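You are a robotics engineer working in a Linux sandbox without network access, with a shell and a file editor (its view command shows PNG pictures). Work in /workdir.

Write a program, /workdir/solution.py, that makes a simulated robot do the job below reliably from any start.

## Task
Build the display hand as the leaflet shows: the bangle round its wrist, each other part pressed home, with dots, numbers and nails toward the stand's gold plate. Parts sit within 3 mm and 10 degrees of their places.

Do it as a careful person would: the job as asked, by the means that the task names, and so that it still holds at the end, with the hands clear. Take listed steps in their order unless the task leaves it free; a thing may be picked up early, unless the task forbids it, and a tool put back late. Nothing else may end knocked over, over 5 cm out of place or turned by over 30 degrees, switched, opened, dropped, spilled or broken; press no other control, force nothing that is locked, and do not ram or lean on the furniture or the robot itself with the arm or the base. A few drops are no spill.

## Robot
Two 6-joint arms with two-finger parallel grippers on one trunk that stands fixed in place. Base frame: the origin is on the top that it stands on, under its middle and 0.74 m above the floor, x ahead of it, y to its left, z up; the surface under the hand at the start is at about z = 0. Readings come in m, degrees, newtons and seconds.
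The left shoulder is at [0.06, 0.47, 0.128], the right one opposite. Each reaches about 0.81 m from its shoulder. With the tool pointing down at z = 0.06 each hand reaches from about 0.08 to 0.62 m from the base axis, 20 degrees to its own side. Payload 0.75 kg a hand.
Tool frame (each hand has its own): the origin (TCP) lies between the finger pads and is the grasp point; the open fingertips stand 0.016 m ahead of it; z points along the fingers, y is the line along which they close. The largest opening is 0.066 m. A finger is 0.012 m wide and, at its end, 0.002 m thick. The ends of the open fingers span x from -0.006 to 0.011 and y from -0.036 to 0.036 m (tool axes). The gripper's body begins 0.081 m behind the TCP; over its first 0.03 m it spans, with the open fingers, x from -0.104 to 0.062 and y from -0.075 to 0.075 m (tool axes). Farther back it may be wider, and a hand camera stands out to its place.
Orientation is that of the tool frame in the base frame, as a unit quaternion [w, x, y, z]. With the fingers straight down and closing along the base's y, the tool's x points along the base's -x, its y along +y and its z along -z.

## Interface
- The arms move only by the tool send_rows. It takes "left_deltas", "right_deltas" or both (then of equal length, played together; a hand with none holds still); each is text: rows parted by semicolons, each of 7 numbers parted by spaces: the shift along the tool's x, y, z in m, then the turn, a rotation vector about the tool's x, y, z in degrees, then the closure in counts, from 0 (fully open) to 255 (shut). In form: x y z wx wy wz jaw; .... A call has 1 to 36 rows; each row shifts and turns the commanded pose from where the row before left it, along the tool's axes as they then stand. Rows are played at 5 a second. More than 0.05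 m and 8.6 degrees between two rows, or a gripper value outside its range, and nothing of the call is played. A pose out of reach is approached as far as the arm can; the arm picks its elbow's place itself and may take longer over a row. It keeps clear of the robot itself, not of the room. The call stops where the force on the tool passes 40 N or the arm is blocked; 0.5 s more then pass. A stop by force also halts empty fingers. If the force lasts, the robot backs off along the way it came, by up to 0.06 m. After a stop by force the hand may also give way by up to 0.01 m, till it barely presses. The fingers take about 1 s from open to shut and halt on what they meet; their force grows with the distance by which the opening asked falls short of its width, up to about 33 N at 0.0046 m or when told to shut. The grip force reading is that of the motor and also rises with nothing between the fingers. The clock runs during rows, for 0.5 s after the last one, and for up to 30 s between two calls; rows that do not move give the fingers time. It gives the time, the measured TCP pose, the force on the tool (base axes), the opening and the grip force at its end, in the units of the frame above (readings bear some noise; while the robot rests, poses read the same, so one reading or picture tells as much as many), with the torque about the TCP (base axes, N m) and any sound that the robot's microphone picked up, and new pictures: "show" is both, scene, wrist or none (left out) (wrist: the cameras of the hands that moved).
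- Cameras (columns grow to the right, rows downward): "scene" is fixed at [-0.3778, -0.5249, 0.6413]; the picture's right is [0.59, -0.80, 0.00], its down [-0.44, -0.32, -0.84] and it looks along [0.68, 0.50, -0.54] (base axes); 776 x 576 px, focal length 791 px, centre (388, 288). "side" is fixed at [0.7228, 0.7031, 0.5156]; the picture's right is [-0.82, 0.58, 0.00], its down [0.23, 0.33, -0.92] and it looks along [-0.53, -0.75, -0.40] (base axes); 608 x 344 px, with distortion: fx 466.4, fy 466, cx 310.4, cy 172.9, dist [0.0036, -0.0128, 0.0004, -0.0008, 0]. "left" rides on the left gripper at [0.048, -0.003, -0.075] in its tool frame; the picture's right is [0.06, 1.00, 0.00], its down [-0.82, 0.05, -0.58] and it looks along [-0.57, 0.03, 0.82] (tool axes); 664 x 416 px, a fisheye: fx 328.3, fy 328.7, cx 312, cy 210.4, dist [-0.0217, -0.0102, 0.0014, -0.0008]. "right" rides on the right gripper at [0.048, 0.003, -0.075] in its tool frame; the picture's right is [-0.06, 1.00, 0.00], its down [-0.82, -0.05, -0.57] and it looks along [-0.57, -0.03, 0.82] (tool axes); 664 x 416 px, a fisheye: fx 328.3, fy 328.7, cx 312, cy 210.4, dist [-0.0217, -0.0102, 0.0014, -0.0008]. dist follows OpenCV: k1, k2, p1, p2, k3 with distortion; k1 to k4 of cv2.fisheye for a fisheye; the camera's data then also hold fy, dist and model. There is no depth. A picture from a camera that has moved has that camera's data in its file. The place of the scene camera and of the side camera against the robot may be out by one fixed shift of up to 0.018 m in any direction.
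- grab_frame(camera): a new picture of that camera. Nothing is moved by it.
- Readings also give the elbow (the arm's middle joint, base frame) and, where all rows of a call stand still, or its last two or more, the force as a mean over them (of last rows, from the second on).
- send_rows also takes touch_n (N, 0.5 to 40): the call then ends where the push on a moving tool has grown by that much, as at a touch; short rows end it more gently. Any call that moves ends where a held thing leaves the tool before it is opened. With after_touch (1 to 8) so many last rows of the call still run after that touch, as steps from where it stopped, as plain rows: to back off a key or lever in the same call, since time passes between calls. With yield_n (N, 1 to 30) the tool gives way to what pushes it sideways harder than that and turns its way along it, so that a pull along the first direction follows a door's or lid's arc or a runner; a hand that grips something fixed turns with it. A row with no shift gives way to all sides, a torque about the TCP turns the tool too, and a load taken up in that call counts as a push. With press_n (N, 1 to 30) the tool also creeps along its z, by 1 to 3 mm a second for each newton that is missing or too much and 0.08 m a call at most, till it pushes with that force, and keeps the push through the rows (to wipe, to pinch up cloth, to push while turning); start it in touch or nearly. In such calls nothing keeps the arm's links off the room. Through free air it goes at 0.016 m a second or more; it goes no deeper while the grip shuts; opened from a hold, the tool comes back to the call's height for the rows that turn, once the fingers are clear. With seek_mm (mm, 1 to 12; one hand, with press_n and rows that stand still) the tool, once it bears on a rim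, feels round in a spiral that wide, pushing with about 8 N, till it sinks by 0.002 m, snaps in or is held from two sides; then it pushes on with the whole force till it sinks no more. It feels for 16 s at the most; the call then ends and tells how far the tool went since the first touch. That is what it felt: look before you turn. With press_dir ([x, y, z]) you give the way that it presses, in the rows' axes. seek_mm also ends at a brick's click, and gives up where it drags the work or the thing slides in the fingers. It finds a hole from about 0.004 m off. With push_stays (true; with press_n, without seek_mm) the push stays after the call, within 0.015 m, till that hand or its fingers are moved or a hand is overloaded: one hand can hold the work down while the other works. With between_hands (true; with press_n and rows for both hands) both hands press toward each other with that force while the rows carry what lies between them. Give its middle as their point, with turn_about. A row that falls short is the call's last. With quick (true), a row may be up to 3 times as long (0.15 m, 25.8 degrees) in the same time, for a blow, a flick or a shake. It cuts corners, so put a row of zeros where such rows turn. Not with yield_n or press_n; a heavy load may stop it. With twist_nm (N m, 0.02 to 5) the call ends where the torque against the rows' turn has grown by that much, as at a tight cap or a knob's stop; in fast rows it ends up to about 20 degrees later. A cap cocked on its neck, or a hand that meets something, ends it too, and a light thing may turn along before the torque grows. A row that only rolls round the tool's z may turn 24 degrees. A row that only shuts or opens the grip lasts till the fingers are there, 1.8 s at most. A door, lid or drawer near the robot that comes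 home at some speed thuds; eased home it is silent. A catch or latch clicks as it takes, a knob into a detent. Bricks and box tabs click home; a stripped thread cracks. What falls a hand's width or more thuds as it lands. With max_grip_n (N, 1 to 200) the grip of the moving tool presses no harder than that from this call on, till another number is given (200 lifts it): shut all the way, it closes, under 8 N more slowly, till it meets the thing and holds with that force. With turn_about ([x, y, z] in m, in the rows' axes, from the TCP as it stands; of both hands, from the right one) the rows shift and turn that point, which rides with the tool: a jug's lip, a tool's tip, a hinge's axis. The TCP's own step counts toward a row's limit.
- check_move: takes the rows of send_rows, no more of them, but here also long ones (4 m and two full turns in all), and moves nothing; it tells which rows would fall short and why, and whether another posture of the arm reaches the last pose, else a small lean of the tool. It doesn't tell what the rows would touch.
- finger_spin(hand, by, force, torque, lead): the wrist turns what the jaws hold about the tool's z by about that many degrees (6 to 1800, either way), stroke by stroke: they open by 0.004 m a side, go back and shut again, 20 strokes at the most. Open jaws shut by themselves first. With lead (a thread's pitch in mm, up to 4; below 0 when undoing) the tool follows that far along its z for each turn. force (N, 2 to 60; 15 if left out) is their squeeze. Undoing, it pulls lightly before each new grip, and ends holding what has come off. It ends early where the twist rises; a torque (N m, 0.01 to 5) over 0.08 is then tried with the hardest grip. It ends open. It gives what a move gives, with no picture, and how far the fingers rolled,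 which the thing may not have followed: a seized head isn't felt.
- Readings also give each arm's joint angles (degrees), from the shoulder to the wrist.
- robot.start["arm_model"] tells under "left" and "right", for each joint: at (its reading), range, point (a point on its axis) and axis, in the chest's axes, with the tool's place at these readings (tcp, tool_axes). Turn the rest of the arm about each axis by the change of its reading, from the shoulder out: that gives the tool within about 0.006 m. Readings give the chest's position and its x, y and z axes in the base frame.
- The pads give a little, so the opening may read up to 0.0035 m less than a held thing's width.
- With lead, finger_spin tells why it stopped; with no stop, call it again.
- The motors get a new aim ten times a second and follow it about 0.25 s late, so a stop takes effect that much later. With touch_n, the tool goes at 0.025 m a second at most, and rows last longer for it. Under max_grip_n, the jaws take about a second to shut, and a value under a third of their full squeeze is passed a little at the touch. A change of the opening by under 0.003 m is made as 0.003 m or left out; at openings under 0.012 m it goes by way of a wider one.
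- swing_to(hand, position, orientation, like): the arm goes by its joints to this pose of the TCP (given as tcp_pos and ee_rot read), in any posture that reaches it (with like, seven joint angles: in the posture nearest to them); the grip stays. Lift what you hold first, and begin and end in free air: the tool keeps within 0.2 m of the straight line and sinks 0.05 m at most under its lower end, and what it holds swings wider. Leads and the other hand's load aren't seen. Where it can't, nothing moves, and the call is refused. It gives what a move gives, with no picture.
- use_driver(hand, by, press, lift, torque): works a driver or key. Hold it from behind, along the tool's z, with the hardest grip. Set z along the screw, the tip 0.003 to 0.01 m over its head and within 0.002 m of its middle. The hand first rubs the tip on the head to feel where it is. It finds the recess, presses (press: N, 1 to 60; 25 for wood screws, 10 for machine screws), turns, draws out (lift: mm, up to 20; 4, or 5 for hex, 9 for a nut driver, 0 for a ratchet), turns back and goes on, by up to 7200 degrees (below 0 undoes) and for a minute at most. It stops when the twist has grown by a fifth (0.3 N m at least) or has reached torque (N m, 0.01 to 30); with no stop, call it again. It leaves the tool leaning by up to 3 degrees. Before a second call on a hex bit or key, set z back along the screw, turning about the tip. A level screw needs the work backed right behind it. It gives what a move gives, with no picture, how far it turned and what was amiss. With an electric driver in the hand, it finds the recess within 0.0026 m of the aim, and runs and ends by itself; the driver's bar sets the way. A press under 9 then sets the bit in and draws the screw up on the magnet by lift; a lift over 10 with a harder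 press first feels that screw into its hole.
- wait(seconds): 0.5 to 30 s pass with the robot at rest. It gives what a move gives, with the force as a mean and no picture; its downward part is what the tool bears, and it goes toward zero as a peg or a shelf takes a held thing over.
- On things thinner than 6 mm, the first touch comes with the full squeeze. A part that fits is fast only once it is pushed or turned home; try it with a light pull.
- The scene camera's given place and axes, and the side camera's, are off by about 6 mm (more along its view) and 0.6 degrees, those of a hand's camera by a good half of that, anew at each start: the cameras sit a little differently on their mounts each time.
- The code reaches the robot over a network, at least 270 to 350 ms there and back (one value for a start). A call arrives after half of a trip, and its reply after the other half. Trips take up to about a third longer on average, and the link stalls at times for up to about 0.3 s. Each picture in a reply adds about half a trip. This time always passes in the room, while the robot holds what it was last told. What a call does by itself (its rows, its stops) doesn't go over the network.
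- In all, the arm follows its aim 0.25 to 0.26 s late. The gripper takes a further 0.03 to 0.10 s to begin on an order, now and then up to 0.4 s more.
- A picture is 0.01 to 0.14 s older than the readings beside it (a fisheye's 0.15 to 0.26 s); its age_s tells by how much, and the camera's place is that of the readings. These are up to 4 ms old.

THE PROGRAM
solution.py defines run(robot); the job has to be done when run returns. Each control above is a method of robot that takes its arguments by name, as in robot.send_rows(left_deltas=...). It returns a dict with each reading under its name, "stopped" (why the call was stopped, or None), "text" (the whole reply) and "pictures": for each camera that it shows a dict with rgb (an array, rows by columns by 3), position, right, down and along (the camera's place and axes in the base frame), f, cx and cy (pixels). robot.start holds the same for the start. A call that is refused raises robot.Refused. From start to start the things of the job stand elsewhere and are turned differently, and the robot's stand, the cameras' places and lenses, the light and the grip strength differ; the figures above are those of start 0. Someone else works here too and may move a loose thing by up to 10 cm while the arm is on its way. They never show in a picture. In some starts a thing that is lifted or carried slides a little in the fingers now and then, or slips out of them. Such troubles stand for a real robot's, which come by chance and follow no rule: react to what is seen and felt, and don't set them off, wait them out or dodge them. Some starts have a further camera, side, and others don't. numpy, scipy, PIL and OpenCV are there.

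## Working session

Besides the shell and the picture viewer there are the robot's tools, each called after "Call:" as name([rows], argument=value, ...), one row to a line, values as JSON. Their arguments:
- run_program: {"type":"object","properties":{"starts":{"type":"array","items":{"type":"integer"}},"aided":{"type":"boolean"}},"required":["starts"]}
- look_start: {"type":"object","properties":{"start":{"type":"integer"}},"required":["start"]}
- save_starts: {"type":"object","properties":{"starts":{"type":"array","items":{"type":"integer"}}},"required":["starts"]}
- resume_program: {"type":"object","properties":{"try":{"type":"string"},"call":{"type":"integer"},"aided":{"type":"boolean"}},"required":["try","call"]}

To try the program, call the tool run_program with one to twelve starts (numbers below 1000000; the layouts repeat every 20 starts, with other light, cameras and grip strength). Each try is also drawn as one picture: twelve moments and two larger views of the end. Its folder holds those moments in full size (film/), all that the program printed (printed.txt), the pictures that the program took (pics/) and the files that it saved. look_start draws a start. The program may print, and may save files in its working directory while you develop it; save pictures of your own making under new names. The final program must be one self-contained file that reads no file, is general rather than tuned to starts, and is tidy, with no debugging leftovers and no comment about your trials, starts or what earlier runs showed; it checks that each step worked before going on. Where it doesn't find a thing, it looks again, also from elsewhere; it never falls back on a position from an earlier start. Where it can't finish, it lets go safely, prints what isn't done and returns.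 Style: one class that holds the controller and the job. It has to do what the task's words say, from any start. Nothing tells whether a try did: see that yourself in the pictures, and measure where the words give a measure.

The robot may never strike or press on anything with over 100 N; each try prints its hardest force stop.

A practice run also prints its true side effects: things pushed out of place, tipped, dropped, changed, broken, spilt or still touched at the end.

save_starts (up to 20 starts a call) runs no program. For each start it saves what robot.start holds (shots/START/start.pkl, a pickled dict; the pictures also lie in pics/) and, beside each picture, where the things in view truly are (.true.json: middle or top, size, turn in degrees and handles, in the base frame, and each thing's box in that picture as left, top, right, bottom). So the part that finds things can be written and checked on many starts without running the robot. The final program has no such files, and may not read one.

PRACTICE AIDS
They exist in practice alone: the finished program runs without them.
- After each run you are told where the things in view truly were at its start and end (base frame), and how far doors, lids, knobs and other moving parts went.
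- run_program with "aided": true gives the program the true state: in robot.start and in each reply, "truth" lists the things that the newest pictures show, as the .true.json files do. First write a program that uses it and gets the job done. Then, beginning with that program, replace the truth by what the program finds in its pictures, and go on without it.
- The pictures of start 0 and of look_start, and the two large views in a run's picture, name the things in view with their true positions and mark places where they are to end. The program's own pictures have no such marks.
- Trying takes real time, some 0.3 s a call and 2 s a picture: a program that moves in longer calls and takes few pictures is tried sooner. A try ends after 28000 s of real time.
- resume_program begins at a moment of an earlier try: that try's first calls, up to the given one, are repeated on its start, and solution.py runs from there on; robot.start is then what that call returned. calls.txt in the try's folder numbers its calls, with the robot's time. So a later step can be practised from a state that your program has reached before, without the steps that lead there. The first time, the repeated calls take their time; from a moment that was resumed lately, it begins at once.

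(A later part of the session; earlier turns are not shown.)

```bash
cd /workdir && sed -n 1,330p src/e_core.py
```

```text
# ---------------------------------------------------------------- the job

ROOM = 15 * MM
WOBBLE = doubt(0.4, 0.4, 0.4, 0.15, 0.15, 0.15)
SHAPE_ERROR = doubt(0.15, 0.15, 0.2, 0.25, 0.25, 0.4)
GAP = 6 * MM  # over a seat's mouth, where a part is lined up; it arrives twice as high
# The jaws' play on each side before the grip and after it.
SPARE = {"wrist": (7 * MM, 3 * MM), "bangle": (3.5 * MM, 2.2 * MM), "palm": (7 * MM, 4 * MM),
         "finger": (6 * MM, 2.5 * MM), "nail": (6 * MM, 2.5 * MM)}
LIFT = 17 * MM
# Where a part is aimed, try after try: steps along its x and y, and a turn in degrees.
AIMS = ((0, 0, 0), (0, 0, 0), (-1, 0, 0), (1, 0, 0), (0, 0, 0), (0, 1, 0), (0, -1, 0), (0, 0, 6), (0, 0, -6))
UP = np.array([0.0, 0.0, 1.0])
U = np.array([MM] * 3 + [DEG] * 3)  #dbg
TRUNK = np.concatenate([oval(z, radius, x=x, corners=16) for z, radius, x in (
    (20, 47, 0), (50, 47, 0), (80, 40, 0), (110, 30, -5), (150, 25, -15), (190, 25, -25))]) * MM


class Builder:
    def __init__(self, robot):
        self.robot = robot
        self.parts = part_list()
        self.arms = {}
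        self.nodes = {}
        self.cov = np.zeros((0, 0))
        self.found = set()
        self.last_seen = {}
        self.homes = {}  # where the parts were set out
        self.strayed = {}  # where parts were when they got lost
        self.bounds = np.array([0.35, 0.3, 0.35])  # of the work: ahead, to the left, to the right
        self.shunned = []  # poses of the jaws that have led to nothing
        self.misses = []  # places where the jaws have shut on nothing
        self.built = []
        self.move = self.load = None
        self.snapped = False
        for hand in ("left", "right"):
            self.set_up(hand, robot.start)

    def set_up(self, hand, start):
        chain = chain_of(start, hand)
        arm = self.arm = self.arms[hand] = Record(
            hand=hand, side=1 if hand == "left" else -1, jaws=hand + " jaws", camera=hand + " camera",
            chain=chain, joints=chain.rest, before=chain.rest, bias=np.zeros(6), anchored=False,
            rising=LAG_RISING.copy(), falling=LAG_FALLING.copy(), opening=OPENING,
            mount=inverse(tool_reading(start, hand)) @ camera_reading(start["pictures"][hand]))
        self.place(hand + " base", None, chain.shoulder, doubt(4, 4, 2, 0.5, 0.5, 0.5))
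        self.place(hand + " joints", hand + " base", None, np.diag(JOINT_ERROR ** 2))
        self.place(hand + " tool", hand + " joints", np.eye(4), WOBBLE)
        self.place(arm.camera, hand + " tool", arm.mount, doubt(3.5, 3.5, 3.5, 0.5, 0.5, 0.5))
        self.place(arm.jaws, hand + " tool", frame((1.05 * MM, 0.15 * MM, -0.27 * MM)),
                   doubt(0.4, 0.4, 0.4, 0.25, 0.25, 0.25))
        self.take_in(start)

    # ------------------------------------------------------------ where things are

    def place(self, name, parent, pose, spread):
        """Enters a frame afresh, with its pose on its parent and the doubt about that."""
        if name not in self.nodes:
            self.nodes[name] = Record(slot=slice(len(self.cov), len(self.cov) + 6))
            self.cov = np.pad(self.cov, (0, 6))
        node = self.nodes[name]
        node.parent, node.pose = parent, pose
        self.cov[node.slot] = self.cov[:, node.slot] = 0
        self.cov[node.slot, node.slot] = spread

    def loosen(self, name, spread):
        slot = self.nodes[name].slot
        self.cov[slot, slot] += spread

    def trace(self, name):
        """A frame's pose in the room, and its steps for each unknown of the filter."""
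        if name is None:
            return np.eye(4), np.zeros((6, len(self.cov)))
        node = self.nodes[name]
        pose, own = node.pose, np.eye(6)
        if pose is None:
            arm = self.arms[name.split()[0]]
            pose, own = forward(arm.chain, arm.joints + arm.bias)
        above, rates = self.trace(node.parent)
        rates = adjoint(inverse(pose)) @ rates
        rates[:, node.slot] += own
        return above @ pose, rates

    def between(self, origin, name):
        """The same as seen from another frame."""
        (start, start_rates), (end, end_rates) = self.trace(origin), self.trace(name)
        pose = inverse(start) @ end
        return pose, end_rates - adjoint(inverse(pose)) @ start_rates

    def pose(self, name, origin=None):
        return self.between(origin, name)[0]

    def hang(self, name, parent):
        """Lets a frame ride on another one from now on."""
        node = self.nodes[name]
        change = np.eye(len(self.cov))
        node.pose, change[node.slot] = self.between(parent, name)
        node.parent = parent
        self.cov = change @ self.cov @ change.T

    def spin(self, name, angle):
        """Turns the frame of a thing that looks alike both ways about its own z."""
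        node, turn = self.nodes[name], upright(0, 0, 0, angle)
        node.pose = node.pose @ turn
        self.cov[node.slot] = adjoint(inverse(turn)) @ self.cov[node.slot]
        self.cov[:, node.slot] = self.cov[:, node.slot] @ adjoint(inverse(turn)).T

    def fuse(self, origin, name, fit, error=SHAPE_ERROR):
        """Takes in a measurement of one frame's pose as seen from another."""
        done = np.zeros(len(self.cov))
        for _ in range(2):
            pose, rates = self.between(origin, name)
            spread = rates @ self.cov @ rates.T + error
            gain = self.cov @ rates.T @ np.linalg.inv(np.eye(6) + fit.info @ spread)
            change = gain @ (fit.pull + fit.info @ (step_to(pose, fit.at) + rates @ done)) - done
            done += change
            for key, node in self.nodes.items():
                if node.pose is None:
                    self.arms[key.split()[0]].bias += change[node.slot]
                else:
                    node.pose = moved(node.pose, change[node.slot])
        self.cov -= gain @ fit.info @ rates @ self.cov
        self.cov = (self.cov + self.cov.T) / 2

    def known(self):
        """The parts whose places are known: those found, unless what they sit on is lost."""
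        return [name for name in self.parts
                if name in self.found and ("stand" in self.found or name not in self.built)]

    # ------------------------------------------------------------ looking

    def photograph(self):
        arm = self.arm
        picture = self.robot.grab_frame(camera=arm.hand)["pictures"][arm.hand]
        self.stand_at(camera_reading(picture) @ inverse(arm.mount))
        view = view_of(picture)
        view.camera = arm.camera
        self.dbg_view(view, picture)  #dbg
        fit = None if self.load else self.fitted(view, arm.jaws, shape=jaw_edges(arm.width))
        if fit is not None and fit.quality > 0.5:
            self.fuse(view.camera, arm.jaws, fit)
        jaws = self.pose(arm.jaws, view.camera)
        for side in (1, -1):
            corners = project(view, apply(jaws, jaw_shadow(arm.width, side)))
            cv2.fillPoly(view.hidden, [corners.round().astype(np.int32)], 1)
        arm.view = view
        return view

    def in_the_way(self, view, name):
        others = set(self.known() + self.built * (name == "stand")) - {name}
        return [(self.parts[other].shape, self.pose(other, view.camera)) for other in others]

    def fitted(self, view, name, slack=0, shape=None):
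        """Matches a thing where it is expected, allowing for some more doubt than the filter has."""
        pose, rates = self.between(view.camera, name)
        return match(view, shape or self.parts[name].shape, pose,
                     rates @ self.cov @ rates.T + SHAPE_ERROR + slack,
                     [] if shape else self.in_the_way(view, name))

    def slack(self, name):
        """How a loose thing may have shifted unnoticed: in the jaws, on its seat or on the table."""
        parent = self.nodes[name].parent
        if parent is None:
            return levelled(self.pose(name), doubt(5, 5, 0.5, 0.5, 0.5, 5))
        if parent in self.parts:
            return doubt(3, 3, 3, 4, 4, 0) if name == "bangle" else doubt(0.3, 0.3, 4, 1, 1, 0)
        if self.parts[name].kind == "nail":
            return doubt(0.5, 0.5, 5, 1.5, 1.5, 1.5)
        if self.parts[name].kind == "finger":
            return doubt(0, 0, 5, 0, 0, 1.5) + self.in_jaws(name, doubt(0.5, 0.3, 0, 1, 4, 0))
        return self.in_jaws(name, doubt(3, 0.3, 4, 3 if name == "bangle" else 1, 7, 4))

    def in_jaws(self, name, spread):
        """A doubt given along the jaws' axes at their tips, as a doubt about the held part."""
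        carry = adjoint(inverse(self.nodes[name].pose) @ frame(PINCH))
        return carry @ spread @ carry.T

    def see(self, view, name):
        """True if a part shows about where it is expected, False if not, None if it is out of sight."""
        fit = self.fitted(view, name)
        if fit is not None and fit.quality < 0.8 and (name not in self.built or name == "bangle"):
            other = self.fitted(view, name, self.slack(name))
            if other is not None and other.count > 35 and other.quality > max(fit.quality + 0.12, 0.58):
                self.note('  shifted', name, '%.2f -> %.2f' % (fit.quality, other.quality), step_to(self.pose(name, view.camera), other.pose) / U)  #dbg
                self.loosen(name, self.slack(name))
                fit = other
        self.dbg_fit(view, name, fit)  #dbg
        if fit is not None and fit.quality > 0.5:
            self.fuse(view.camera, name, fit)
            return True
        return None if fit is None or fit.count < 30 else False

    def see_held(self, view, name):
        """Where a held part's foot doesn't stand out, the rest tells only how far up or down it is."""
        shape, pose = self.parts[name].shape, self.pose(name, view.camera)
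        plain, whole = (len(outline(view, shape, pose, others).cue)
                        for others in (self.in_the_way(view, name), []))
        if plain >= 0.8 * whole:
            self.loosen(name, self.in_jaws(name, doubt(0.4, 0.1, 0.4, 0.3, 0.8, 0.4)))
            return self.see(view, name)
        fit = self.fitted(view, name, doubt(0, 0, 5, 0, 0, 0))
        self.dbg_fit(view, name, fit)  #dbg
        if fit is None or fit.quality <= 0.55:
            return None if fit is None or fit.count < 30 else False
        slid = step_to(pose, fit.pose)[2]
        if abs(slid) > 1.8 * MM:
            self.note('  slid', name, '%.1f' % (slid / MM))  #dbg
            self.nodes[name].pose = self.nodes[name].pose @ frame(UP * slid)
        return True

    def look(self, needed=None):
        """Updates all that the hand's camera sees, and returns the parts that fail to show."""
        view = self.photograph()
        absent = [name for name in self.known()
                  if (self.see_held if name == self.load else self.see)(view, name) is False]
        if needed in absent:
            self.lose(needed)
            self.found -= {name for name in absent if self.nodes[name].parent is None}
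            raise RuntimeError(f"the {needed} is not where it was")
        return absent

    def lose(self, name):
        self.last_seen[name] = self.strayed[name] = self.pose(name)
        self.found.discard(name)
        if name == self.load:
            self.load = None

    # ------------------------------------------------------------ moving

    def stand_at(self, tool):
        """Notes the arm's pose. Part of its error is new after a move, the more the longer that was."""
        arm, node = self.arm, self.nodes[self.arm.hand + " tool"]
        joints = backward(arm.chain, inverse(arm.chain.shoulder) @ tool, arm.joints)
        if joints is None:
            return
        kept = np.exp(-np.linalg.norm(joints - arm.before))
        node.pose = moved(np.eye(4), kept * step_to(np.eye(4), node.pose))
        self.cov[node.slot] *= kept
        self.cov[:, node.slot] *= kept
        self.cov[node.slot, node.slot] += (1 - kept ** 2) * WOBBLE
        arm.joints = arm.before = joints

    def take_in(self, reply):
        arm = self.arm
        arm.joints = np.array(reply[arm.hand + "_joint angles"])[JOINTS] * DEG
        arm.width = reply[arm.hand + "_width"]
        arm.force = np.array(reply[arm.hand + "_wrist_force"])
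        self.snapped |= "snap" in (reply.get("heard") or "")
        self.stand_at(tool_reading(reply, arm.hand))
        if reply["stopped"] or not arm.anchored:
            arm.asked, arm.anchored = arm.joints, False
        if reply["stopped"] or reply.get("heard"): self.note('  !', (reply["stopped"] or '')[:90], reply.get("heard"), 'F', arm.force, 'w %.1f' % (arm.width / MM))  #dbg
        if self.load and arm.width < 0.4 * self.move.width:
            self.lose(self.load)
            raise RuntimeError("it slipped out of the jaws")

    def jaws_at(self, arm, joints):
        base, tool, jaws = (self.nodes[f"{arm.hand} {key}"].pose for key in ("base", "tool", "jaws"))
        return base @ forward(arm.chain, joints + arm.bias)[0] @ tool @ jaws

    def joints_for(self, arm, pose, seed=None):
        """The readings at which the jaws truly stand at a pose; None if that is out of reach."""
        base, tool, jaws = (self.nodes[f"{arm.hand} {key}"].pose for key in ("base", "tool", "jaws"))
        joints = backward(arm.chain, inverse(base) @ pose @ inverse(tool @ jaws),
                          None if seed is None else seed + arm.bias)
        return None if joints is None else joints - arm.bias

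    def reaches(self, arm, pose, seed=None):
        joints = self.joints_for(arm, pose, seed)
        return joints if allowed(arm.chain, joints) else None

    def anchor(self, asked):
        """Gives a joint command outright. Rows only add to it, and their small errors add up too."""
        arm = self.arm
        tool = arm.chain.shoulder @ forward(arm.chain, asked)[0]
        reply = self.robot.swing_to(
            hand=arm.hand, position=tool[:3, 3].tolist(), like=np.insert(asked / DEG, 2, 0).tolist(),
            orientation=np.roll(Rotation.from_matrix(tool[:3, :3]).as_quat(), 1).tolist())
        arm.asked, arm.anchored = asked, True
        self.take_in(reply)

    def relaxed(self):
        """The command that just holds the arm where it is."""
        arm = self.arm
        return arm.joints + heft(arm.chain, arm.joints) * (arm.rising + arm.falling) / 2

    def send(self, commands, **options):
        """Plays joint commands as rows, with the jaws at the arm's opening."""
        arm = self.arm
        count = int(np.clip(round(255 * (1 - arm.opening / OPENING)), 0, 255))
        rows, last = [], forward(arm.chain, arm.asked)[0]
        for command in commands:
            step = step_to(last, forward(arm.chain, command)[0])
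            pieces = int(max(np.linalg.norm(step[:3]) / 0.047, np.linalg.norm(step[3:]) / (8.2 * DEG)))
            for joints in np.linspace(arm.asked, command, pieces + 2)[1:]:
                tool = forward(arm.chain, joints)[0]
                step = step_to(last, tool) / [1, 1, 1, DEG, DEG, DEG]
                rows.append(" ".join(f"{value:.6f}" for value in step) + f" {count}")
                last = tool
            arm.asked = command
        for first in range(0, len(rows), 36):
            reply = self.robot.send_rows(**{arm.hand + "_deltas": "; ".join(rows[first:first + 36])},
                                         **options)
            self.take_in(reply)
            if reply["stopped"]:
                return False
        return True

    def drive(self, path):
        """Follows a path of joint angles through free air. Each command leads its joint by what
        friction and weight take from it, and that lead is learned from long moves."""
        arm = self.arm
        lead = np.clip((arm.asked - arm.joints) / heft(arm.chain, arm.joints), arm.falling, arm.rising)
        last, run, commands = arm.joints, np.zeros(6), []
        for joints in path:
            step = (joints - last) * (np.abs(joints - last) > 0.015 * DEG)
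            last, run = last + step, run * (run * step >= 0) + step
            lead = np.select([run > 0, run < 0], [arm.rising, arm.falling], lead)
            commands.append(joints + lead * heft(arm.chain, joints))
        self.play(commands)
        self.dbg_lag(run)  #dbg
        lag = (arm.asked - arm.joints) / heft(arm.chain, arm.joints)
        for known, side in ((arm.rising, 1), (arm.falling, -1)) if arm.anchored else ():
            known += (side * run > 2 * DEG) * 0.3 * np.clip(lag - known, -0.6 * DEG, 0.6 * DEG)

    def play(self, commands):
        if not self.send(list(commands) + [commands[-1]]):
            raise RuntimeError("the hand met something")

    def eased(self, start, end):
```

```bash
cd /workdir && sed -n 331,600p src/e_core.py
```

```text
        """Shares of a move from rest to rest, one for each row."""
        step = step_to(start, end)
        rows = 1 + int(1.5 * max(np.linalg.norm(step[:3]) / 0.012, np.linalg.norm(step[3:]) / (7 * DEG)))
        return (1 - np.cos(np.linspace(0, np.pi, rows + 1)[1:])) / 2

    def line(self, poses):
        """Joint angles that take the jaws in straight lines through poses."""
        joints, start, path = self.arm.joints, self.pose(self.arm.jaws), []
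        for end in poses:
            for share in self.eased(start, end):
                joints = self.joints_for(self.arm, moved(start, share * step_to(start, end)), joints)
                if joints is None:
                    raise RuntimeError("a move leads out of reach")
                path.append(joints)
            start = end
        return path

    def go(self, *poses):
        self.drive(self.line(poses))

    def altered(self, command, motion):
        """A joint command after a rigid motion of the jaws in the room."""
        command = self.joints_for(self.arm, motion @ self.jaws_at(self.arm, command), command)
        if command is None:
            raise RuntimeError("a move leads out of reach")
        return command

    def dip(self, command):
        """Rises over a command and comes down on it. The joints stick and slip by millimetres, but
        when they always come from the same side they always stop equally far from their command."""
        outward = self.pose(self.arm.jaws)[:3, 3] - self.arm.chain.shoulder[:3, 3]
        axes = np.array([UP, unit(np.cross(UP, outward))]) * MM
        self.play([self.altered(command, frame(shift @ axes)) for shift in np.array(
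            [(5, 0), (10, 3), (10, 5), (10, 5), (7.5, 3), (5, 1), (2.5, 0), (0, 0)])])

    def settle(self, name, goal, within):
        """After a dip, dips again till a frame that rides on the jaws has stopped at a pose. The
        shoulder sticks most, so the last millimetres are made up by leaning the wrist a little."""
        for _ in range(8):
            pose = self.pose(name)
            miss, turn = goal[:3, 3] - pose[:3, 3], pose[:3, :3] @ step_to(pose, goal)[3:]
            self.note('  miss', name, miss / MM, turn / DEG)  #dbg
            level = abs(miss[2]) < 2.5 * MM
            if np.hypot(*miss[:2]) < within and level and np.abs(turn).max() < 1.3 * DEG:
                return
            shift = miss * (0.85, 0.85, 0 if level else 0.7)
            lever = pose[:3, 3] - apply(self.pose(self.arm.jaws), WRIST)
            lean = np.cross(lever, shift * (1, 1, 0)) / (lever @ lever)
            motion = frame(pose[:3, 3] + shift, lean if np.abs(turn - lean).max() < DEG else turn)
            self.dip(self.altered(self.arm.asked, motion @ frame(-pose[:3, 3])))

    def sink(self, name, level, pace):
        """Goes on down after a dip till a frame has reached a height or is held up."""
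        arm, stalls = self.arm, 0
        for _ in range(30):
            height = self.pose(name)[2, 3]
            if height < level + 1 * MM or stalls > (1.7 * pace if arm.force[2] < 14 else 0) or self.snapped:
                return
            step = np.clip(0.6 * (height - level), 1.3 * MM, pace)
            self.play([self.altered(arm.asked, frame(-UP * step * share)) for share in (0.5, 1)])
            stalls = stalls + step if height - self.pose(name)[2, 3] < 0.25 * step else 0

    def bend(self, arm, joints, point):
        """What the joint commands must lead by for each newton of push straight down at a point."""
        tool, rates = forward(arm.chain, joints + arm.bias)
        tool = self.nodes[arm.hand + " base"].pose @ tool
        spot = inverse(tool) @ frame(point)
        return -(adjoint(inverse(spot)) @ rates)[2] / STIFFNESS

    def push(self, name, goal, hopeless):
        """Presses a part down, harder and harder till it snaps home, then eases off. Pushed aslant it
        would jam, so the wrist leans against any drift of the jaws."""
        arm, force = self.arm, 0
        aim = apply(self.pose(arm.jaws), PINCH) + (goal - self.pose(name))[:3, 3] / 2
        for count in range(15):
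            wrist, pinch = apply(self.pose(arm.jaws), [WRIST, PINCH])
            lever, miss = pinch - wrist, (aim - pinch) * (1, 1, 0)
            if self.snapped or force > 40 or np.linalg.norm(miss) > 4 * MM or count and hopeless():
                break
            more = 4.5 * (np.linalg.norm(miss) < 1.3 * MM)
            force += more
            command = self.altered(arm.asked, frame(wrist, np.cross(lever, miss) / (lever @ lever))
                                   @ frame(-wrist)) + more * self.bend(arm, arm.joints, pinch)
            if not self.send([(arm.asked + command) / 2, command, command]):
                break
            self.note('  push', step_to(self.seat(name), self.pose(name)) / U, 'F', arm.force, 'w %.1f' % (arm.width / MM), force, 'off %.1f' % (np.hypot(*(aim - apply(self.pose(arm.jaws), PINCH))[:2]) / MM))  #dbg
        if arm.anchored:
            self.play(np.linspace(arm.asked, self.relaxed(), 4)[1:])

    def grip(self, opening):
        arm = self.arm
        arm.opening = opening
        self.send([arm.asked])

    # ------------------------------------------------------------ keeping clear

    def obstacles(self, without=None):
        """Points on the robot's trunk and on all parts; a lost one counts where it was last seen."""
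        self.last_seen.update({name: self.pose(name) for name in self.known()})
        return np.concatenate([TRUNK] + [apply(pose, self.parts[name].shape.cloud)
                                         for name, pose in self.last_seen.items() if name != without])

    def beyond(self, points):
        """How far points lie outside the space over the work, where other things may stand."""
        (x, y, z), (ahead, left, right) = np.transpose(points), self.bounds
        aside = np.maximum(y - left, -y - right)
        return np.max([np.minimum(x - z / 3 - ahead, 0.28 - z), 0 * z,
                       np.min([aside, 0.08 + 0.7 * aside - z, 0.17 - z], 0)], 0)

    def stake_out(self):
        """Notes where the parts were set out. The work reaches a little past those places."""
        for name in self.known():
            if self.nodes[name].parent is None and name not in self.strayed:
                self.homes[name] = self.pose(name)
                x, y, _ = apply(self.homes[name], self.parts[name].shape.cloud).T
                self.bounds = np.maximum(self.bounds, np.max([x, y, -y], 1) + 0.055)

    def bulk(self, width, name=None, held=None):
        """The convex bodies that move with the jaws, each with its pose on them."""
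        bodies = [(hull, np.eye(4)) for hull in gripper_hulls(width)]
        if name:
            bodies += [(hull, held) for _, hull in self.parts[name].shape.hulls]
        return bodies

    def load_of(self, width):
        """The same for the hand as it is: with what it holds, or else with the jaws at a width."""
        if self.load is None:
            return self.bulk(width)
        return self.bulk(self.move.width, self.load, self.pose(self.load, self.arm.jaws))

    def way_out(self, arm, pose, bulk, cloud):
        """Poses that lead the jaws in straight lines from this one into free air; None if none do.
        Straight up is best, but a deep slot is rather left sideways."""
        joints = self.reaches(arm, pose)
        if joints is None:
            return None
        least = min(clearance(pose, bulk, cloud) - 1 * MM, 2.5 * MM)
        homeward = arm.chain.shoulder[:3, 3] - pose[:3, 3]
        around = sorted(unit(np.array([(np.cos(a), np.sin(a), 0.3) for a in np.arange(24) * np.pi / 12])),
                        key=lambda way: -way @ homeward)

        def run(start, way, longest, floor, points):
            for distance in np.arange(4, longest + 1, 4) * MM:
                there = shifted(start, way * distance)
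                room = clearance(there, bulk, points)
                if room < floor:
                    return None
                if room >= ROOM:
                    return there if self.reaches(arm, there, joints) is not None else None

        there = run(pose, UP, 52, least, cloud)
        if there is not None:
            return [there]
        starts = list(takewhile(
            lambda start: clearance(start, bulk, cloud) >= least and self.reaches(arm, start, joints) is not None,
            (shifted(pose, UP * rise * MM) for rise in range(0, 60, 4))))
        taller = np.r_[cloud, cloud + UP * 4 * MM]  # going sideways, the arm may sag
        for start in starts[3::3] + starts[:1]:
            for floor in (max(clearance(start, bulk, taller) - 0.5 * MM, least), least):
                for way in around + [UP, -pose[:3, 2]]:
                    there = run(start, way, 96, floor, taller)
                    if there is not None:
                        return [start, there]
        return None

    def wriggle(self, pose, wanted):
        """Poses that lead on from this one, each by the small move that gains the jaws most room."""
        arm, random, way = self.arm, np.random.default_rng(0), [pose]
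        bulk, cloud = self.load_of(arm.opening), self.obstacles(self.load)
        while len(way) < 20 and clearance(way[-1], bulk, cloud) < wanted:
            steps = unit(random.normal(size=(60, 6))) * ([6 * MM] * 3 + [3 * DEG] * 3)
            options = [moved(way[-1], step) for step in steps]
            way.append(max([option for option in options if self.reaches(arm, option) is not None],
                           key=lambda option: clearance(option, bulk, cloud) + 0.3 * option[2, 3],
                           default=way[-1]))
        return way

    def outside(self, pose):
        """The way out from a pose for the jaws as they are."""
        arm = self.arm
        way = self.way_out(arm, pose, self.load_of(arm.opening), self.obstacles(self.load))
        return way or self.wriggle(pose, ROOM)

    def travel(self, goal):
        """Moves through free air to a pose of the jaws, round whatever stands between."""
        arm = self.arm
        if not arm.anchored:
            self.anchor(self.relaxed())
        bulk, cloud = self.load_of(max(arm.width, arm.opening)), self.obstacles(self.load)
        ends = [(self.pose(arm.jaws), arm.joints), (goal, self.reaches(arm, goal))]
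        if ends[1][1] is None:
            raise RuntimeError("a place is out of reach")
        least = min([clearance(pose, bulk, cloud) for pose, _ in ends] + [ROOM]) - 2 * MM
        outmost = max(self.beyond(apply(pose, EXTREMES)).max() for pose, _ in ends)
        detours = []
        for pose, joints in ends:
            home = unit((arm.chain.shoulder[:3, 3] - pose[:3, 3]) * (1, 1, 0))
            axes = np.array([home, np.cross(UP, home), UP]) * MM
            stops = [self.reaches(arm, shifted(pose, shift @ axes), joints) for shift in np.array([
                (0, 0, 30), (0, 0, 70), (0, 0, 130), (60, 0, 30), (110, 0, 70), (30, 80, 20),
                (30, -80, 20), (100, 100, 30), (100, -100, 30)])]
            detours.append([joints] + [stop for stop in stops if stop is not None])
        routes = [(arm.joints, first, second, ends[1][1]) for first, second in product(*detours)]
        routes.sort(key=lambda route: np.linalg.norm(np.diff(route, axis=0)[:, :3], axis=1).sum())
        free = {}

        def passes(joints, spare):
            pose = self.jaws_at(arm, joints)
            return (self.beyond(apply(pose, EXTREMES)).max() < outmost + 10 * MM
                    and clearance(pose, bulk, cloud) >= least + spare and forearm_clears(arm.chain, joints, cloud))

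        def leg_is_free(leg, start, end, spare):
            key = (leg, start.tobytes(), end.tobytes())
            if key not in free:
                steps = 2 + int(np.abs((end - start) * (1, 1, 1, 0.4, 0.4, 0.2)).max() / (1.2 * DEG))
                free[key] = all(passes(start + share * (end - start), 4 * spare * min(share, 1 - share, 0.25))
                                for share in np.linspace(0, 1, steps))
            return free[key]

        for route in routes:
            legs = list(zip(route, route[1:]))
            spare = min(15 * MM, np.abs(route[2] - route[1])[:3].max() * 0.03)
            if all(leg_is_free(k, *legs[k], spare * (k == 1)) for k in (0, 2, 1)):
                break
        else:
            raise RuntimeError("no free way")
        path = []
        for start, end in legs:
            if np.any(start != end):
                rows = 2 + int((2.5 if outmost else 1.4) * np.abs((end - start) / (5, 6, 7, 8, 8, 8)).max() / DEG)
                path += [start + (end - start) * (1 - np.cos(a)) / 2
                         for a in np.linspace(0, np.pi, rows + 1)[1:]]
        self.drive(path)
        self.anchor(arm.asked)

    def withdraw(self):
        self.go(*self.outside(self.pose(self.arm.jaws)))

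    def park(self):
        self.travel(frame((0.25, 0.31 * self.arm.side, 0.22)) @ pointing(-30 * self.arm.side * DEG))

    def use(self, arm):
        """Lets an arm work, once the other one is out of its way. It takes its bearings on the stand."""
        if arm is not self.arm:
            self.park()
            self.arm = arm
            if "stand" in self.found:
                self.vantage(self.pose("stand")[:3, 3] + UP * 58 * MM, 0.3, 30, -55 * arm.side * DEG)
```

```bash
cd /workdir && cat src/f_find.py src/f_iplan.py
```

```text
    # ------------------------------------------------------------ finding

    def vantage(self, point, distance, slope, azimuth):
        """Takes the camera to see a point from about that far, off the vertical and from that side."""
        arm = self.arm
        bulk, cloud = self.load_of(OPENING), self.obstacles(self.load)
        mount = self.pose(arm.camera, arm.jaws)[:3, 3]
        for less, turn, back in sorted(product((0, 12, 24), (0, 20, -20, 40, -40, 65, -65), (0, 40, 80)),
                                       key=lambda o: 2 * o[0] + abs(o[1]) + o[2] / 2):
            sight = pointing(azimuth + turn * DEG, (slope - less) * DEG)
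            jaws = sight @ frame(turn=(0, 17 * DEG, 0))
            jaws[:3, 3] = point - (distance + back * MM) * sight[:3, 2] - jaws[:3, :3] @ mount
            if (self.beyond(apply(jaws, EXTREMES)).max() <= max(0, self.beyond(point) - 0.04)
                    and self.reaches(arm, jaws) is not None and clearance(jaws, bulk, cloud) > 2 * ROOM):
                self.travel(jaws)
                self.note('vantage', arm.hand, point / MM, distance, slope - less, '%.0f' % (azimuth / DEG + turn), back)  #dbg
                if self.load is None and arm.opening < OPENING:
                    self.grip(OPENING)
                self.look()
                return arm.view
        return None

    def unexplained(self, view):
        """A view with the known parts left out, but for those that another may lie on or in."""
        hidden = view.hidden.copy()
        for name in set(self.known()) - {"stand", "bangle"}:
            pixels = project(view, apply(self.pose(name, view.camera), self.parts[name].shape.cloud))
            cv2.fillConvexPoly(hidden, cv2.convexHull(pixels.round().astype(np.int32)), 1)
        return Record(**{**vars(view), "hidden": hidden})

    def candidates(self, view, name, centre, radius):
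        """Where a part may be in a picture: each place with its fit and a score."""
        part, camera, options = self.parts[name], self.pose(view.camera), []
        fallen = name in self.strayed and name != "stand"
        level = (1.5, 0.3, 0.3) if not fallen else (12, 12, 12) if name == "bangle" else (3, 4, 4)
        rests = rests_of(part, fallen)
        if name in DIGITS and name in self.homes:
            rests = [upright(0, 0, part.floor, yaw_of(self.homes[name]))]
        count = 7 if name in DIGITS else 12 if fallen else 3
        for pose in scan(self.unexplained(view), camera, part, rests, centre, radius, count):
            roll = doubt(0, 0, 0, 0, 0, 25 * (part.kind == "nail" and not stands(pose)))
            for aside, turn in ((3, 10), (1, 6)):
                self.place(name, None, pose, levelled(pose, doubt(aside, aside, *level, turn)) + roll)
                fit = self.fitted(view, name)
                if fit is None or fit.quality < 0.45:
                    break
                pose = camera @ fit.pose
                if not fallen:
                    pose = upright(*pose[:2, 3], part.floor, yaw_of(pose))
            else:
                colour = colouring(view, part, apply(fit.pose, part.spots)[:, None])[0]
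                options.append(Record(name=name, fit=fit, pose=pose, score=fit.quality * min(1, colour + 0.3),
                                      spread=levelled(pose, doubt(30, 30, *level, 10)) + roll))
        return options

    def empty(self, pose):
        """True if the jaws have more than once shut on nothing there."""
        return sum(apart(pose, miss) < 14 * MM for miss in self.misses) > 1

    def discover(self, view, names, centre, radius, least):
        """Gives each part its own place among those in a picture. Returns the parts that got one."""
        taken = [self.pose(name) for name in self.known() if name not in self.built + ["stand"]]
        places, best = [], {}
        for name in names:
            for option in self.candidates(view, name, centre, radius):
                leaflet = name in self.homes and option.pose[0, 3] > self.bounds[0] + 0.035
                if (option.score > 0.4 and not leaflet and not self.empty(option.pose)
                        and all(apart(option.pose, other) > 14 * MM for other in taken)):
                    if all(apart(option.pose, other) > 16 * MM for other in places):
                        places.append(option.pose)
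                    key = names.index(name), np.argmin([apart(option.pose, other) for other in places])
                    best[key] = max(option, best.get(key, option), key=lambda o: o.score)
        scores = np.zeros((len(names), len(places)))
        for key, option in best.items():
            scores[key] = option.score
        self.note('  scores', [n[:3] for n in names], (scores * 100).astype(int).tolist())  #dbg
        pairs = [key for key in zip(*linear_sum_assignment(-scores)) if scores[key] > least]
        chosen = [best[key] for key in pairs
                  if len(pairs) == len(names) or scores[key] == scores[:, key[1]].max()]
        for option in chosen:
            self.place(option.name, None, option.pose, option.spread)
            self.fuse(view.camera, option.name, option.fit)
            self.last_seen[option.name] = self.pose(option.name)
            self.dbg_fit(view, option.name, option.fit)  #dbg
        return [option.name for option in chosen]

    def line_up(self, view, names):
        """Small parts that were set out in a row all face across it, which tells their turn best.
        Returns the parts in groups that face alike."""
        kind = self.parts[names[0]].kind
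        mates = [name for name in names + self.known() if self.parts[name].kind == kind
                 and self.nodes[name].parent is None and stands(self.pose(name))]
        spots = np.array([self.pose(name)[:2, 3] for name in mates])
        row = max([np.abs((spots - a) @ (unit(b - a)[::-1] * (1, -1))) < 2.5 * MM
                   for a, b in combinations(spots, 2)], key=np.sum, default=[])
        if np.sum(row) < 3:
            return [[name] for name in names]
        mates = list(compress(mates, row))
        along = np.linalg.svd(spots[row] - spots[row].mean(0))[2][0]
        votes = sum(self.pose(name)[:2, 0] * (1 if name in names else 5) for name in mates)
        yaw, lined = np.arctan2(*(along * np.sign(along @ votes))[::-1]), []
        for name in mates:
            turn = wrapped(yaw - yaw_of(self.pose(name)))
            self.note('  row', name, '%.0f' % (turn / DEG))  #dbg
            alike = abs(wrapped(turn, np.pi)) < 25 * DEG if kind == "finger" else abs(turn) < 8 * DEG
            if alike or name not in self.strayed:
                self.spin(name, turn)
                self.loosen(name, doubt(1, 1, 0, 0, 0, 40))
                self.fuse(view.camera, name, Record(at=self.pose(name, view.camera), pull=np.zeros(6),
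                                                    info=np.diag([0, 0, 0, 0, 0, 1 / DEG ** 2])))
                self.see(view, name)
                lined += [name] * (name in names)
        return [lined] * bool(lined) + [[name] for name in names if name not in lined]

    def turn_to_front(self, view, names):
        """Settles by their marks which way round parts stand that face alike. False if none show."""
        if self.parts[names[0]].mark is None or not stands(self.pose(names[0])):
            return True
        front, back = (np.mean([
            marking(view, self.parts[name].mark, self.pose(name, view.camera) @ upright(0, 0, 0, turn))
            for name in names]) for turn in (0, np.pi))
        if names == ["stand"] and "stand" in self.strayed:
            unturned = self.pose("stand")[:3, 0] @ self.strayed["stand"][:3, 0] > 0
            front, back = front + 0.7 * unturned, back + 0.7 * (not unturned)
        self.note('  marks', names, '%.1f %.1f' % (front, back))  #dbg
        for name in names if back > front else []:
            self.spin(name, np.pi)
        return max(front, back) > max(1, 1.5 * min(front, back))

    def inspect(self, names, glimpsed):
        """Looks at parts of one kind from near by, from side to side till all have shown their fronts."""
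        centre = np.mean([self.last_seen[name][:3, 3] for name in glimpsed], 0)
        outward = centre - (self.arm.chain.shoulder[:3, 3] if names == ["stand"] else 0)
        azimuth = np.arctan2(outward[1], outward[0]) / (1 if names == ["stand"] else 3)
        for turn in (0, 50, -50, 100, -100):
            view = self.vantage(centre + UP * 20 * MM, 0.22, 42, azimuth + turn * DEG)
            missing = [name for name in names if name not in self.found]
            seen = self.discover(view, missing, centre, 0.11, 0.6) if view else []
            for group in self.line_up(view, seen) if seen else []:
                if self.turn_to_front(view, group):
                    self.found.update(group)
            if len(self.found & set(names)) >= len(glimpsed):
                return

    def survey(self, spot, names):
        """Looks for parts round a spot on the table: from high up, then from near by."""
        if self.load is None and abs(spot[1]) > 0.08:
            self.use(self.arms["left" if spot[1] > 0 else "right"])
        outward = spot - self.arm.chain.shoulder[:3, 3]
        view = self.vantage(spot, 0.34, 22, np.arctan2(outward[1], outward[0] + 0.1))
        missing = [name for name in names if name not in self.found]
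        glimpsed = self.discover(view, missing, spot, 0.17, 0.6 if names == ["stand"] else 0.49) if view else []
        for kind in dict.fromkeys(self.parts[name].kind for name in glimpsed):
            self.inspect(*([name for name in group if self.parts[name].kind == kind]
                           for group in (missing, glimpsed)))
        self.stake_out()

    def sits(self, name):
        """True if a part that got lost over its seat turns out to have dropped onto it."""
        if (name == "stand" or name not in self.strayed or self.empty(self.seat(name))
                or apart(self.strayed[name], self.seat(name)) > self.parts[name].depth + 30 * MM):
            return False
        self.look()
        self.perch(name)
        fit = self.fitted(self.arm.view, name)
        self.dbg_fit(self.arm.view, name, fit)  #dbg
        if fit is not None and fit.count > 35 and fit.quality > 0.7:
            self.fuse(self.arm.camera, name, fit)
            self.found.add(name)
        return name in self.found

    def fellows(self, name):
        return [other for other, part in self.parts.items() if part.side == self.parts[name].side]

    def locate(self, name):
        """Searches the table for a part, first where it is likely. True once it is found."""
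        side = self.parts[name].side
        likely = self.last_seen.get(name, upright(0.23 + 0.04 * abs(side), 0.25 * side, 0))
        likely = np.clip(likely[:3, 3], (0.1, -1, 0), (self.bounds[0], 1, 0))
        grid = np.array(list(product((0.15, 0.33), np.linspace(-0.36, 0.36, 5), [0])))
        for spot in [likely] + sorted(grid, key=lambda spot: np.linalg.norm(spot - likely)):
            if name in self.found or self.sits(name):
                break
            self.survey(spot, self.fellows(name))
        return name in self.found

    # ------------------------------------------------------------ planning

    def seat(self, name, above=0.0):
        part = self.parts[name]
        return self.pose(part.host) @ part.seat @ frame(UP * above)

    def free_rests(self, name):
        """Where a part may be set down: on a tray clear of its pegs, or on the table between the trays.
        A finger can only stand in its own hole."""
        if name in DIGITS:
            return [self.homes[name]]
        trays = np.array([home[:2, 3] for other, home in self.homes.items() if other != "stand"])
        size = np.linalg.norm(self.parts[name].shape.cloud[:, :2], axis=1).max()
        table = np.array(list(product(np.arange(0.12, self.bounds[0] - 0.03 - size, 0.03),
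                                      self.homes["stand"][1, 3] + np.linspace(-0.09, 0.09, 5))))
        spots = [apply(self.homes[other], (0, 35 * MM * other.endswith("nail"), 0)) for other in self.fellows(name)
                 if other in self.homes and other not in ("palm", *DIGITS)]
        spots += [np.r_[spot, 0] for spot in table[cdist(table, trays).min(1) > size + 60 * MM]]
        cloud = self.obstacles(name)[:, :2]
        return [upright(*spot, turn * DEG) for spot in spots if cdist([spot[:2]], cloud).min() > size + 12 * MM
                for turn in range(0, 360, 45)]

    def holds(self, name, pose):
        """All ways of holding a part that is at a pose, as moves that have no stops yet."""
        return [Record(arm=arm, grasp=grasp, width=width, cost=awkward + (arm is not self.arm), stops=[])
                for arm in self.arms.values() for awkward, grasp, width in grasps_of(self.parts[name], pose)]

    def risk(self, pose):
        """A cost for jaws that reach outside the work, or go where they have failed before."""
        near = [np.abs(step_to(pose, other) / ([0.02] * 3 + [0.4] * 3)).max() < 1 for other in self.shunned]
        return np.sum((self.beyond(apply(pose, EXTREMES)) / 0.025) ** 2) + 3 * sum(near)

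    def via(self, name, moves, rests=None):
        """Adds a stop to those moves that reach it with room for the jaws: a rest, or else the seat."""
        part, cloud, seated, kept = self.parts[name], self.obstacles(name), rests is None, []
        rise = part.depth + 2 * GAP if seated else LIFT
        for move, pose in product(moves, [self.seat(name)] if seated else rests):
            pose = leaning(part, pose, move.grasp)
            jaws = [shifted(pose, UP * height) @ move.grasp for height in (0, rise, rise + 12 * MM)]
            joints = self.reaches(move.arm, jaws[1]) if pose[1, 3] * move.arm.side > -0.17 else None
            if joints is None or any(self.reaches(move.arm, there, joints) is None for there in jaws[::2]):
                continue
            bulk = self.bulk(move.width + 2 * SPARE[part.kind][seated])
            room = min(clearance(there, bulk, cloud) for there in jaws[:2])
            cost = strain(joints) + self.risk(jaws[0]) + max(0, 5 - room / MM) ** 2 / 4
            if not seated:
                cost += 1.5 * (apart(pose, self.pose("stand")) < 0.15)
            elif name != "bangle":
                cost += np.sum((30 * self.bend(move.arm, joints, pose[:3, 3]) / (5 * DEG)) ** 2)
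            if room > 0.5 * MM and forearm_clears(move.arm.chain, joints, cloud):
                stop = Record(pose=pose, rise=rise, bulk=bulk, seated=seated)
                kept.append(Record(**{**vars(move), "cost": move.cost + cost, "stops": [stop] + move.stops}))
        return sorted(kept, key=lambda move: move.cost)

    def cheapest(self, name, moves):
        """The first of some moves with a way into free air from each of its stops, loaded and empty."""
        cloud, own = self.obstacles(name), self.parts[name].shape.cloud
        for move in moves[:60]:
            held = self.bulk(move.width, name, inverse(move.grasp))
            if all(self.way_out(move.arm, stop.pose @ move.grasp, stop.bulk, np.r_[cloud, apply(stop.pose, own)])
                   and self.way_out(move.arm, shifted(stop.pose, UP * stop.rise) @ move.grasp, held, cloud)
                   for stop in move.stops):
                return move
        return None

    def relay(self, name, poses, onward):
        """The best move that takes a part from one of its poses to where one of the onward moves begins."""
        relays = []
        for later in takewhile(lambda _: len(relays) < 4, onward[:60]):
            resting = self.via(name, self.holds(name, poses[0]), [later.stops[0].pose])
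            move = self.cheapest(name, self.via(name, resting, poses)[:5])
            if move and self.cheapest(name, [later]):
                relays.append((move.cost + later.cost, move))
        if relays: self.note('plan RELAY', np.array([r[0] for r in relays]))  #dbg
        return min(relays, key=lambda relay: relay[0])[1] if relays else None

    def plan(self, name):
        """Chooses an arm and a grasp that take a part to its seat. If no good grasp reaches both, the
        move only takes it to a rest from which one does. A part that has fallen over is stood up
        first, or even laid elsewhere before that."""
        here, rests = self.pose(name), self.free_rests(name)
        turns = [here @ upright(0, 0, 0, turn * DEG) for turn in range(0, 360, 30 if name == "bangle" else 360)]
        seating = self.via(name, self.holds(name, np.eye(4)))
        move = self.cheapest(name, self.via(name, seating, turns)) if stands(here) else None
        if name not in DIGITS:
            worth = move.cost - 10 if move else np.inf
            good = (hold for hold in seating if hold.cost < worth and self.cheapest(name, [hold]))
            onward = [later for later in self.via(name, list(islice(good, 6)), rests) if later.cost < worth]
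            move = self.relay(name, turns, onward) or move
        if not move and not stands(here):
            slanting = [hold for hold in self.holds(name, here) if hold.grasp[2, 2] < -0.4]
            lying = [upright(*rest[:2, 3], 0, yaw_of(rest)) @ upright(*-here[:2, 3], 0) @ here for rest in rests]
            move = self.relay(name, turns, self.via(name, slanting, lying))
        if not move:
            raise RuntimeError("no grasp reaches both the part and its seat")
        self.note('plan', name, 'cost %.2f' % move.cost, 'risk %.1f %.1f' % tuple(self.risk(s.pose @ move.grasp) for s in move.stops), move.arm.hand, '' if move.stops[1].seated else 'TO %s up %.2f' % (move.stops[1].pose[:3, 3] / MM, move.stops[1].pose[2, 2]), 'at', move.grasp[:3, 3] / MM, 'z', move.grasp[:3, 2], 'y', move.grasp[:3, 1], 'q', self.reaches(move.arm, move.stops[1].pose @ move.grasp) / DEG)  #dbg
        return move
```

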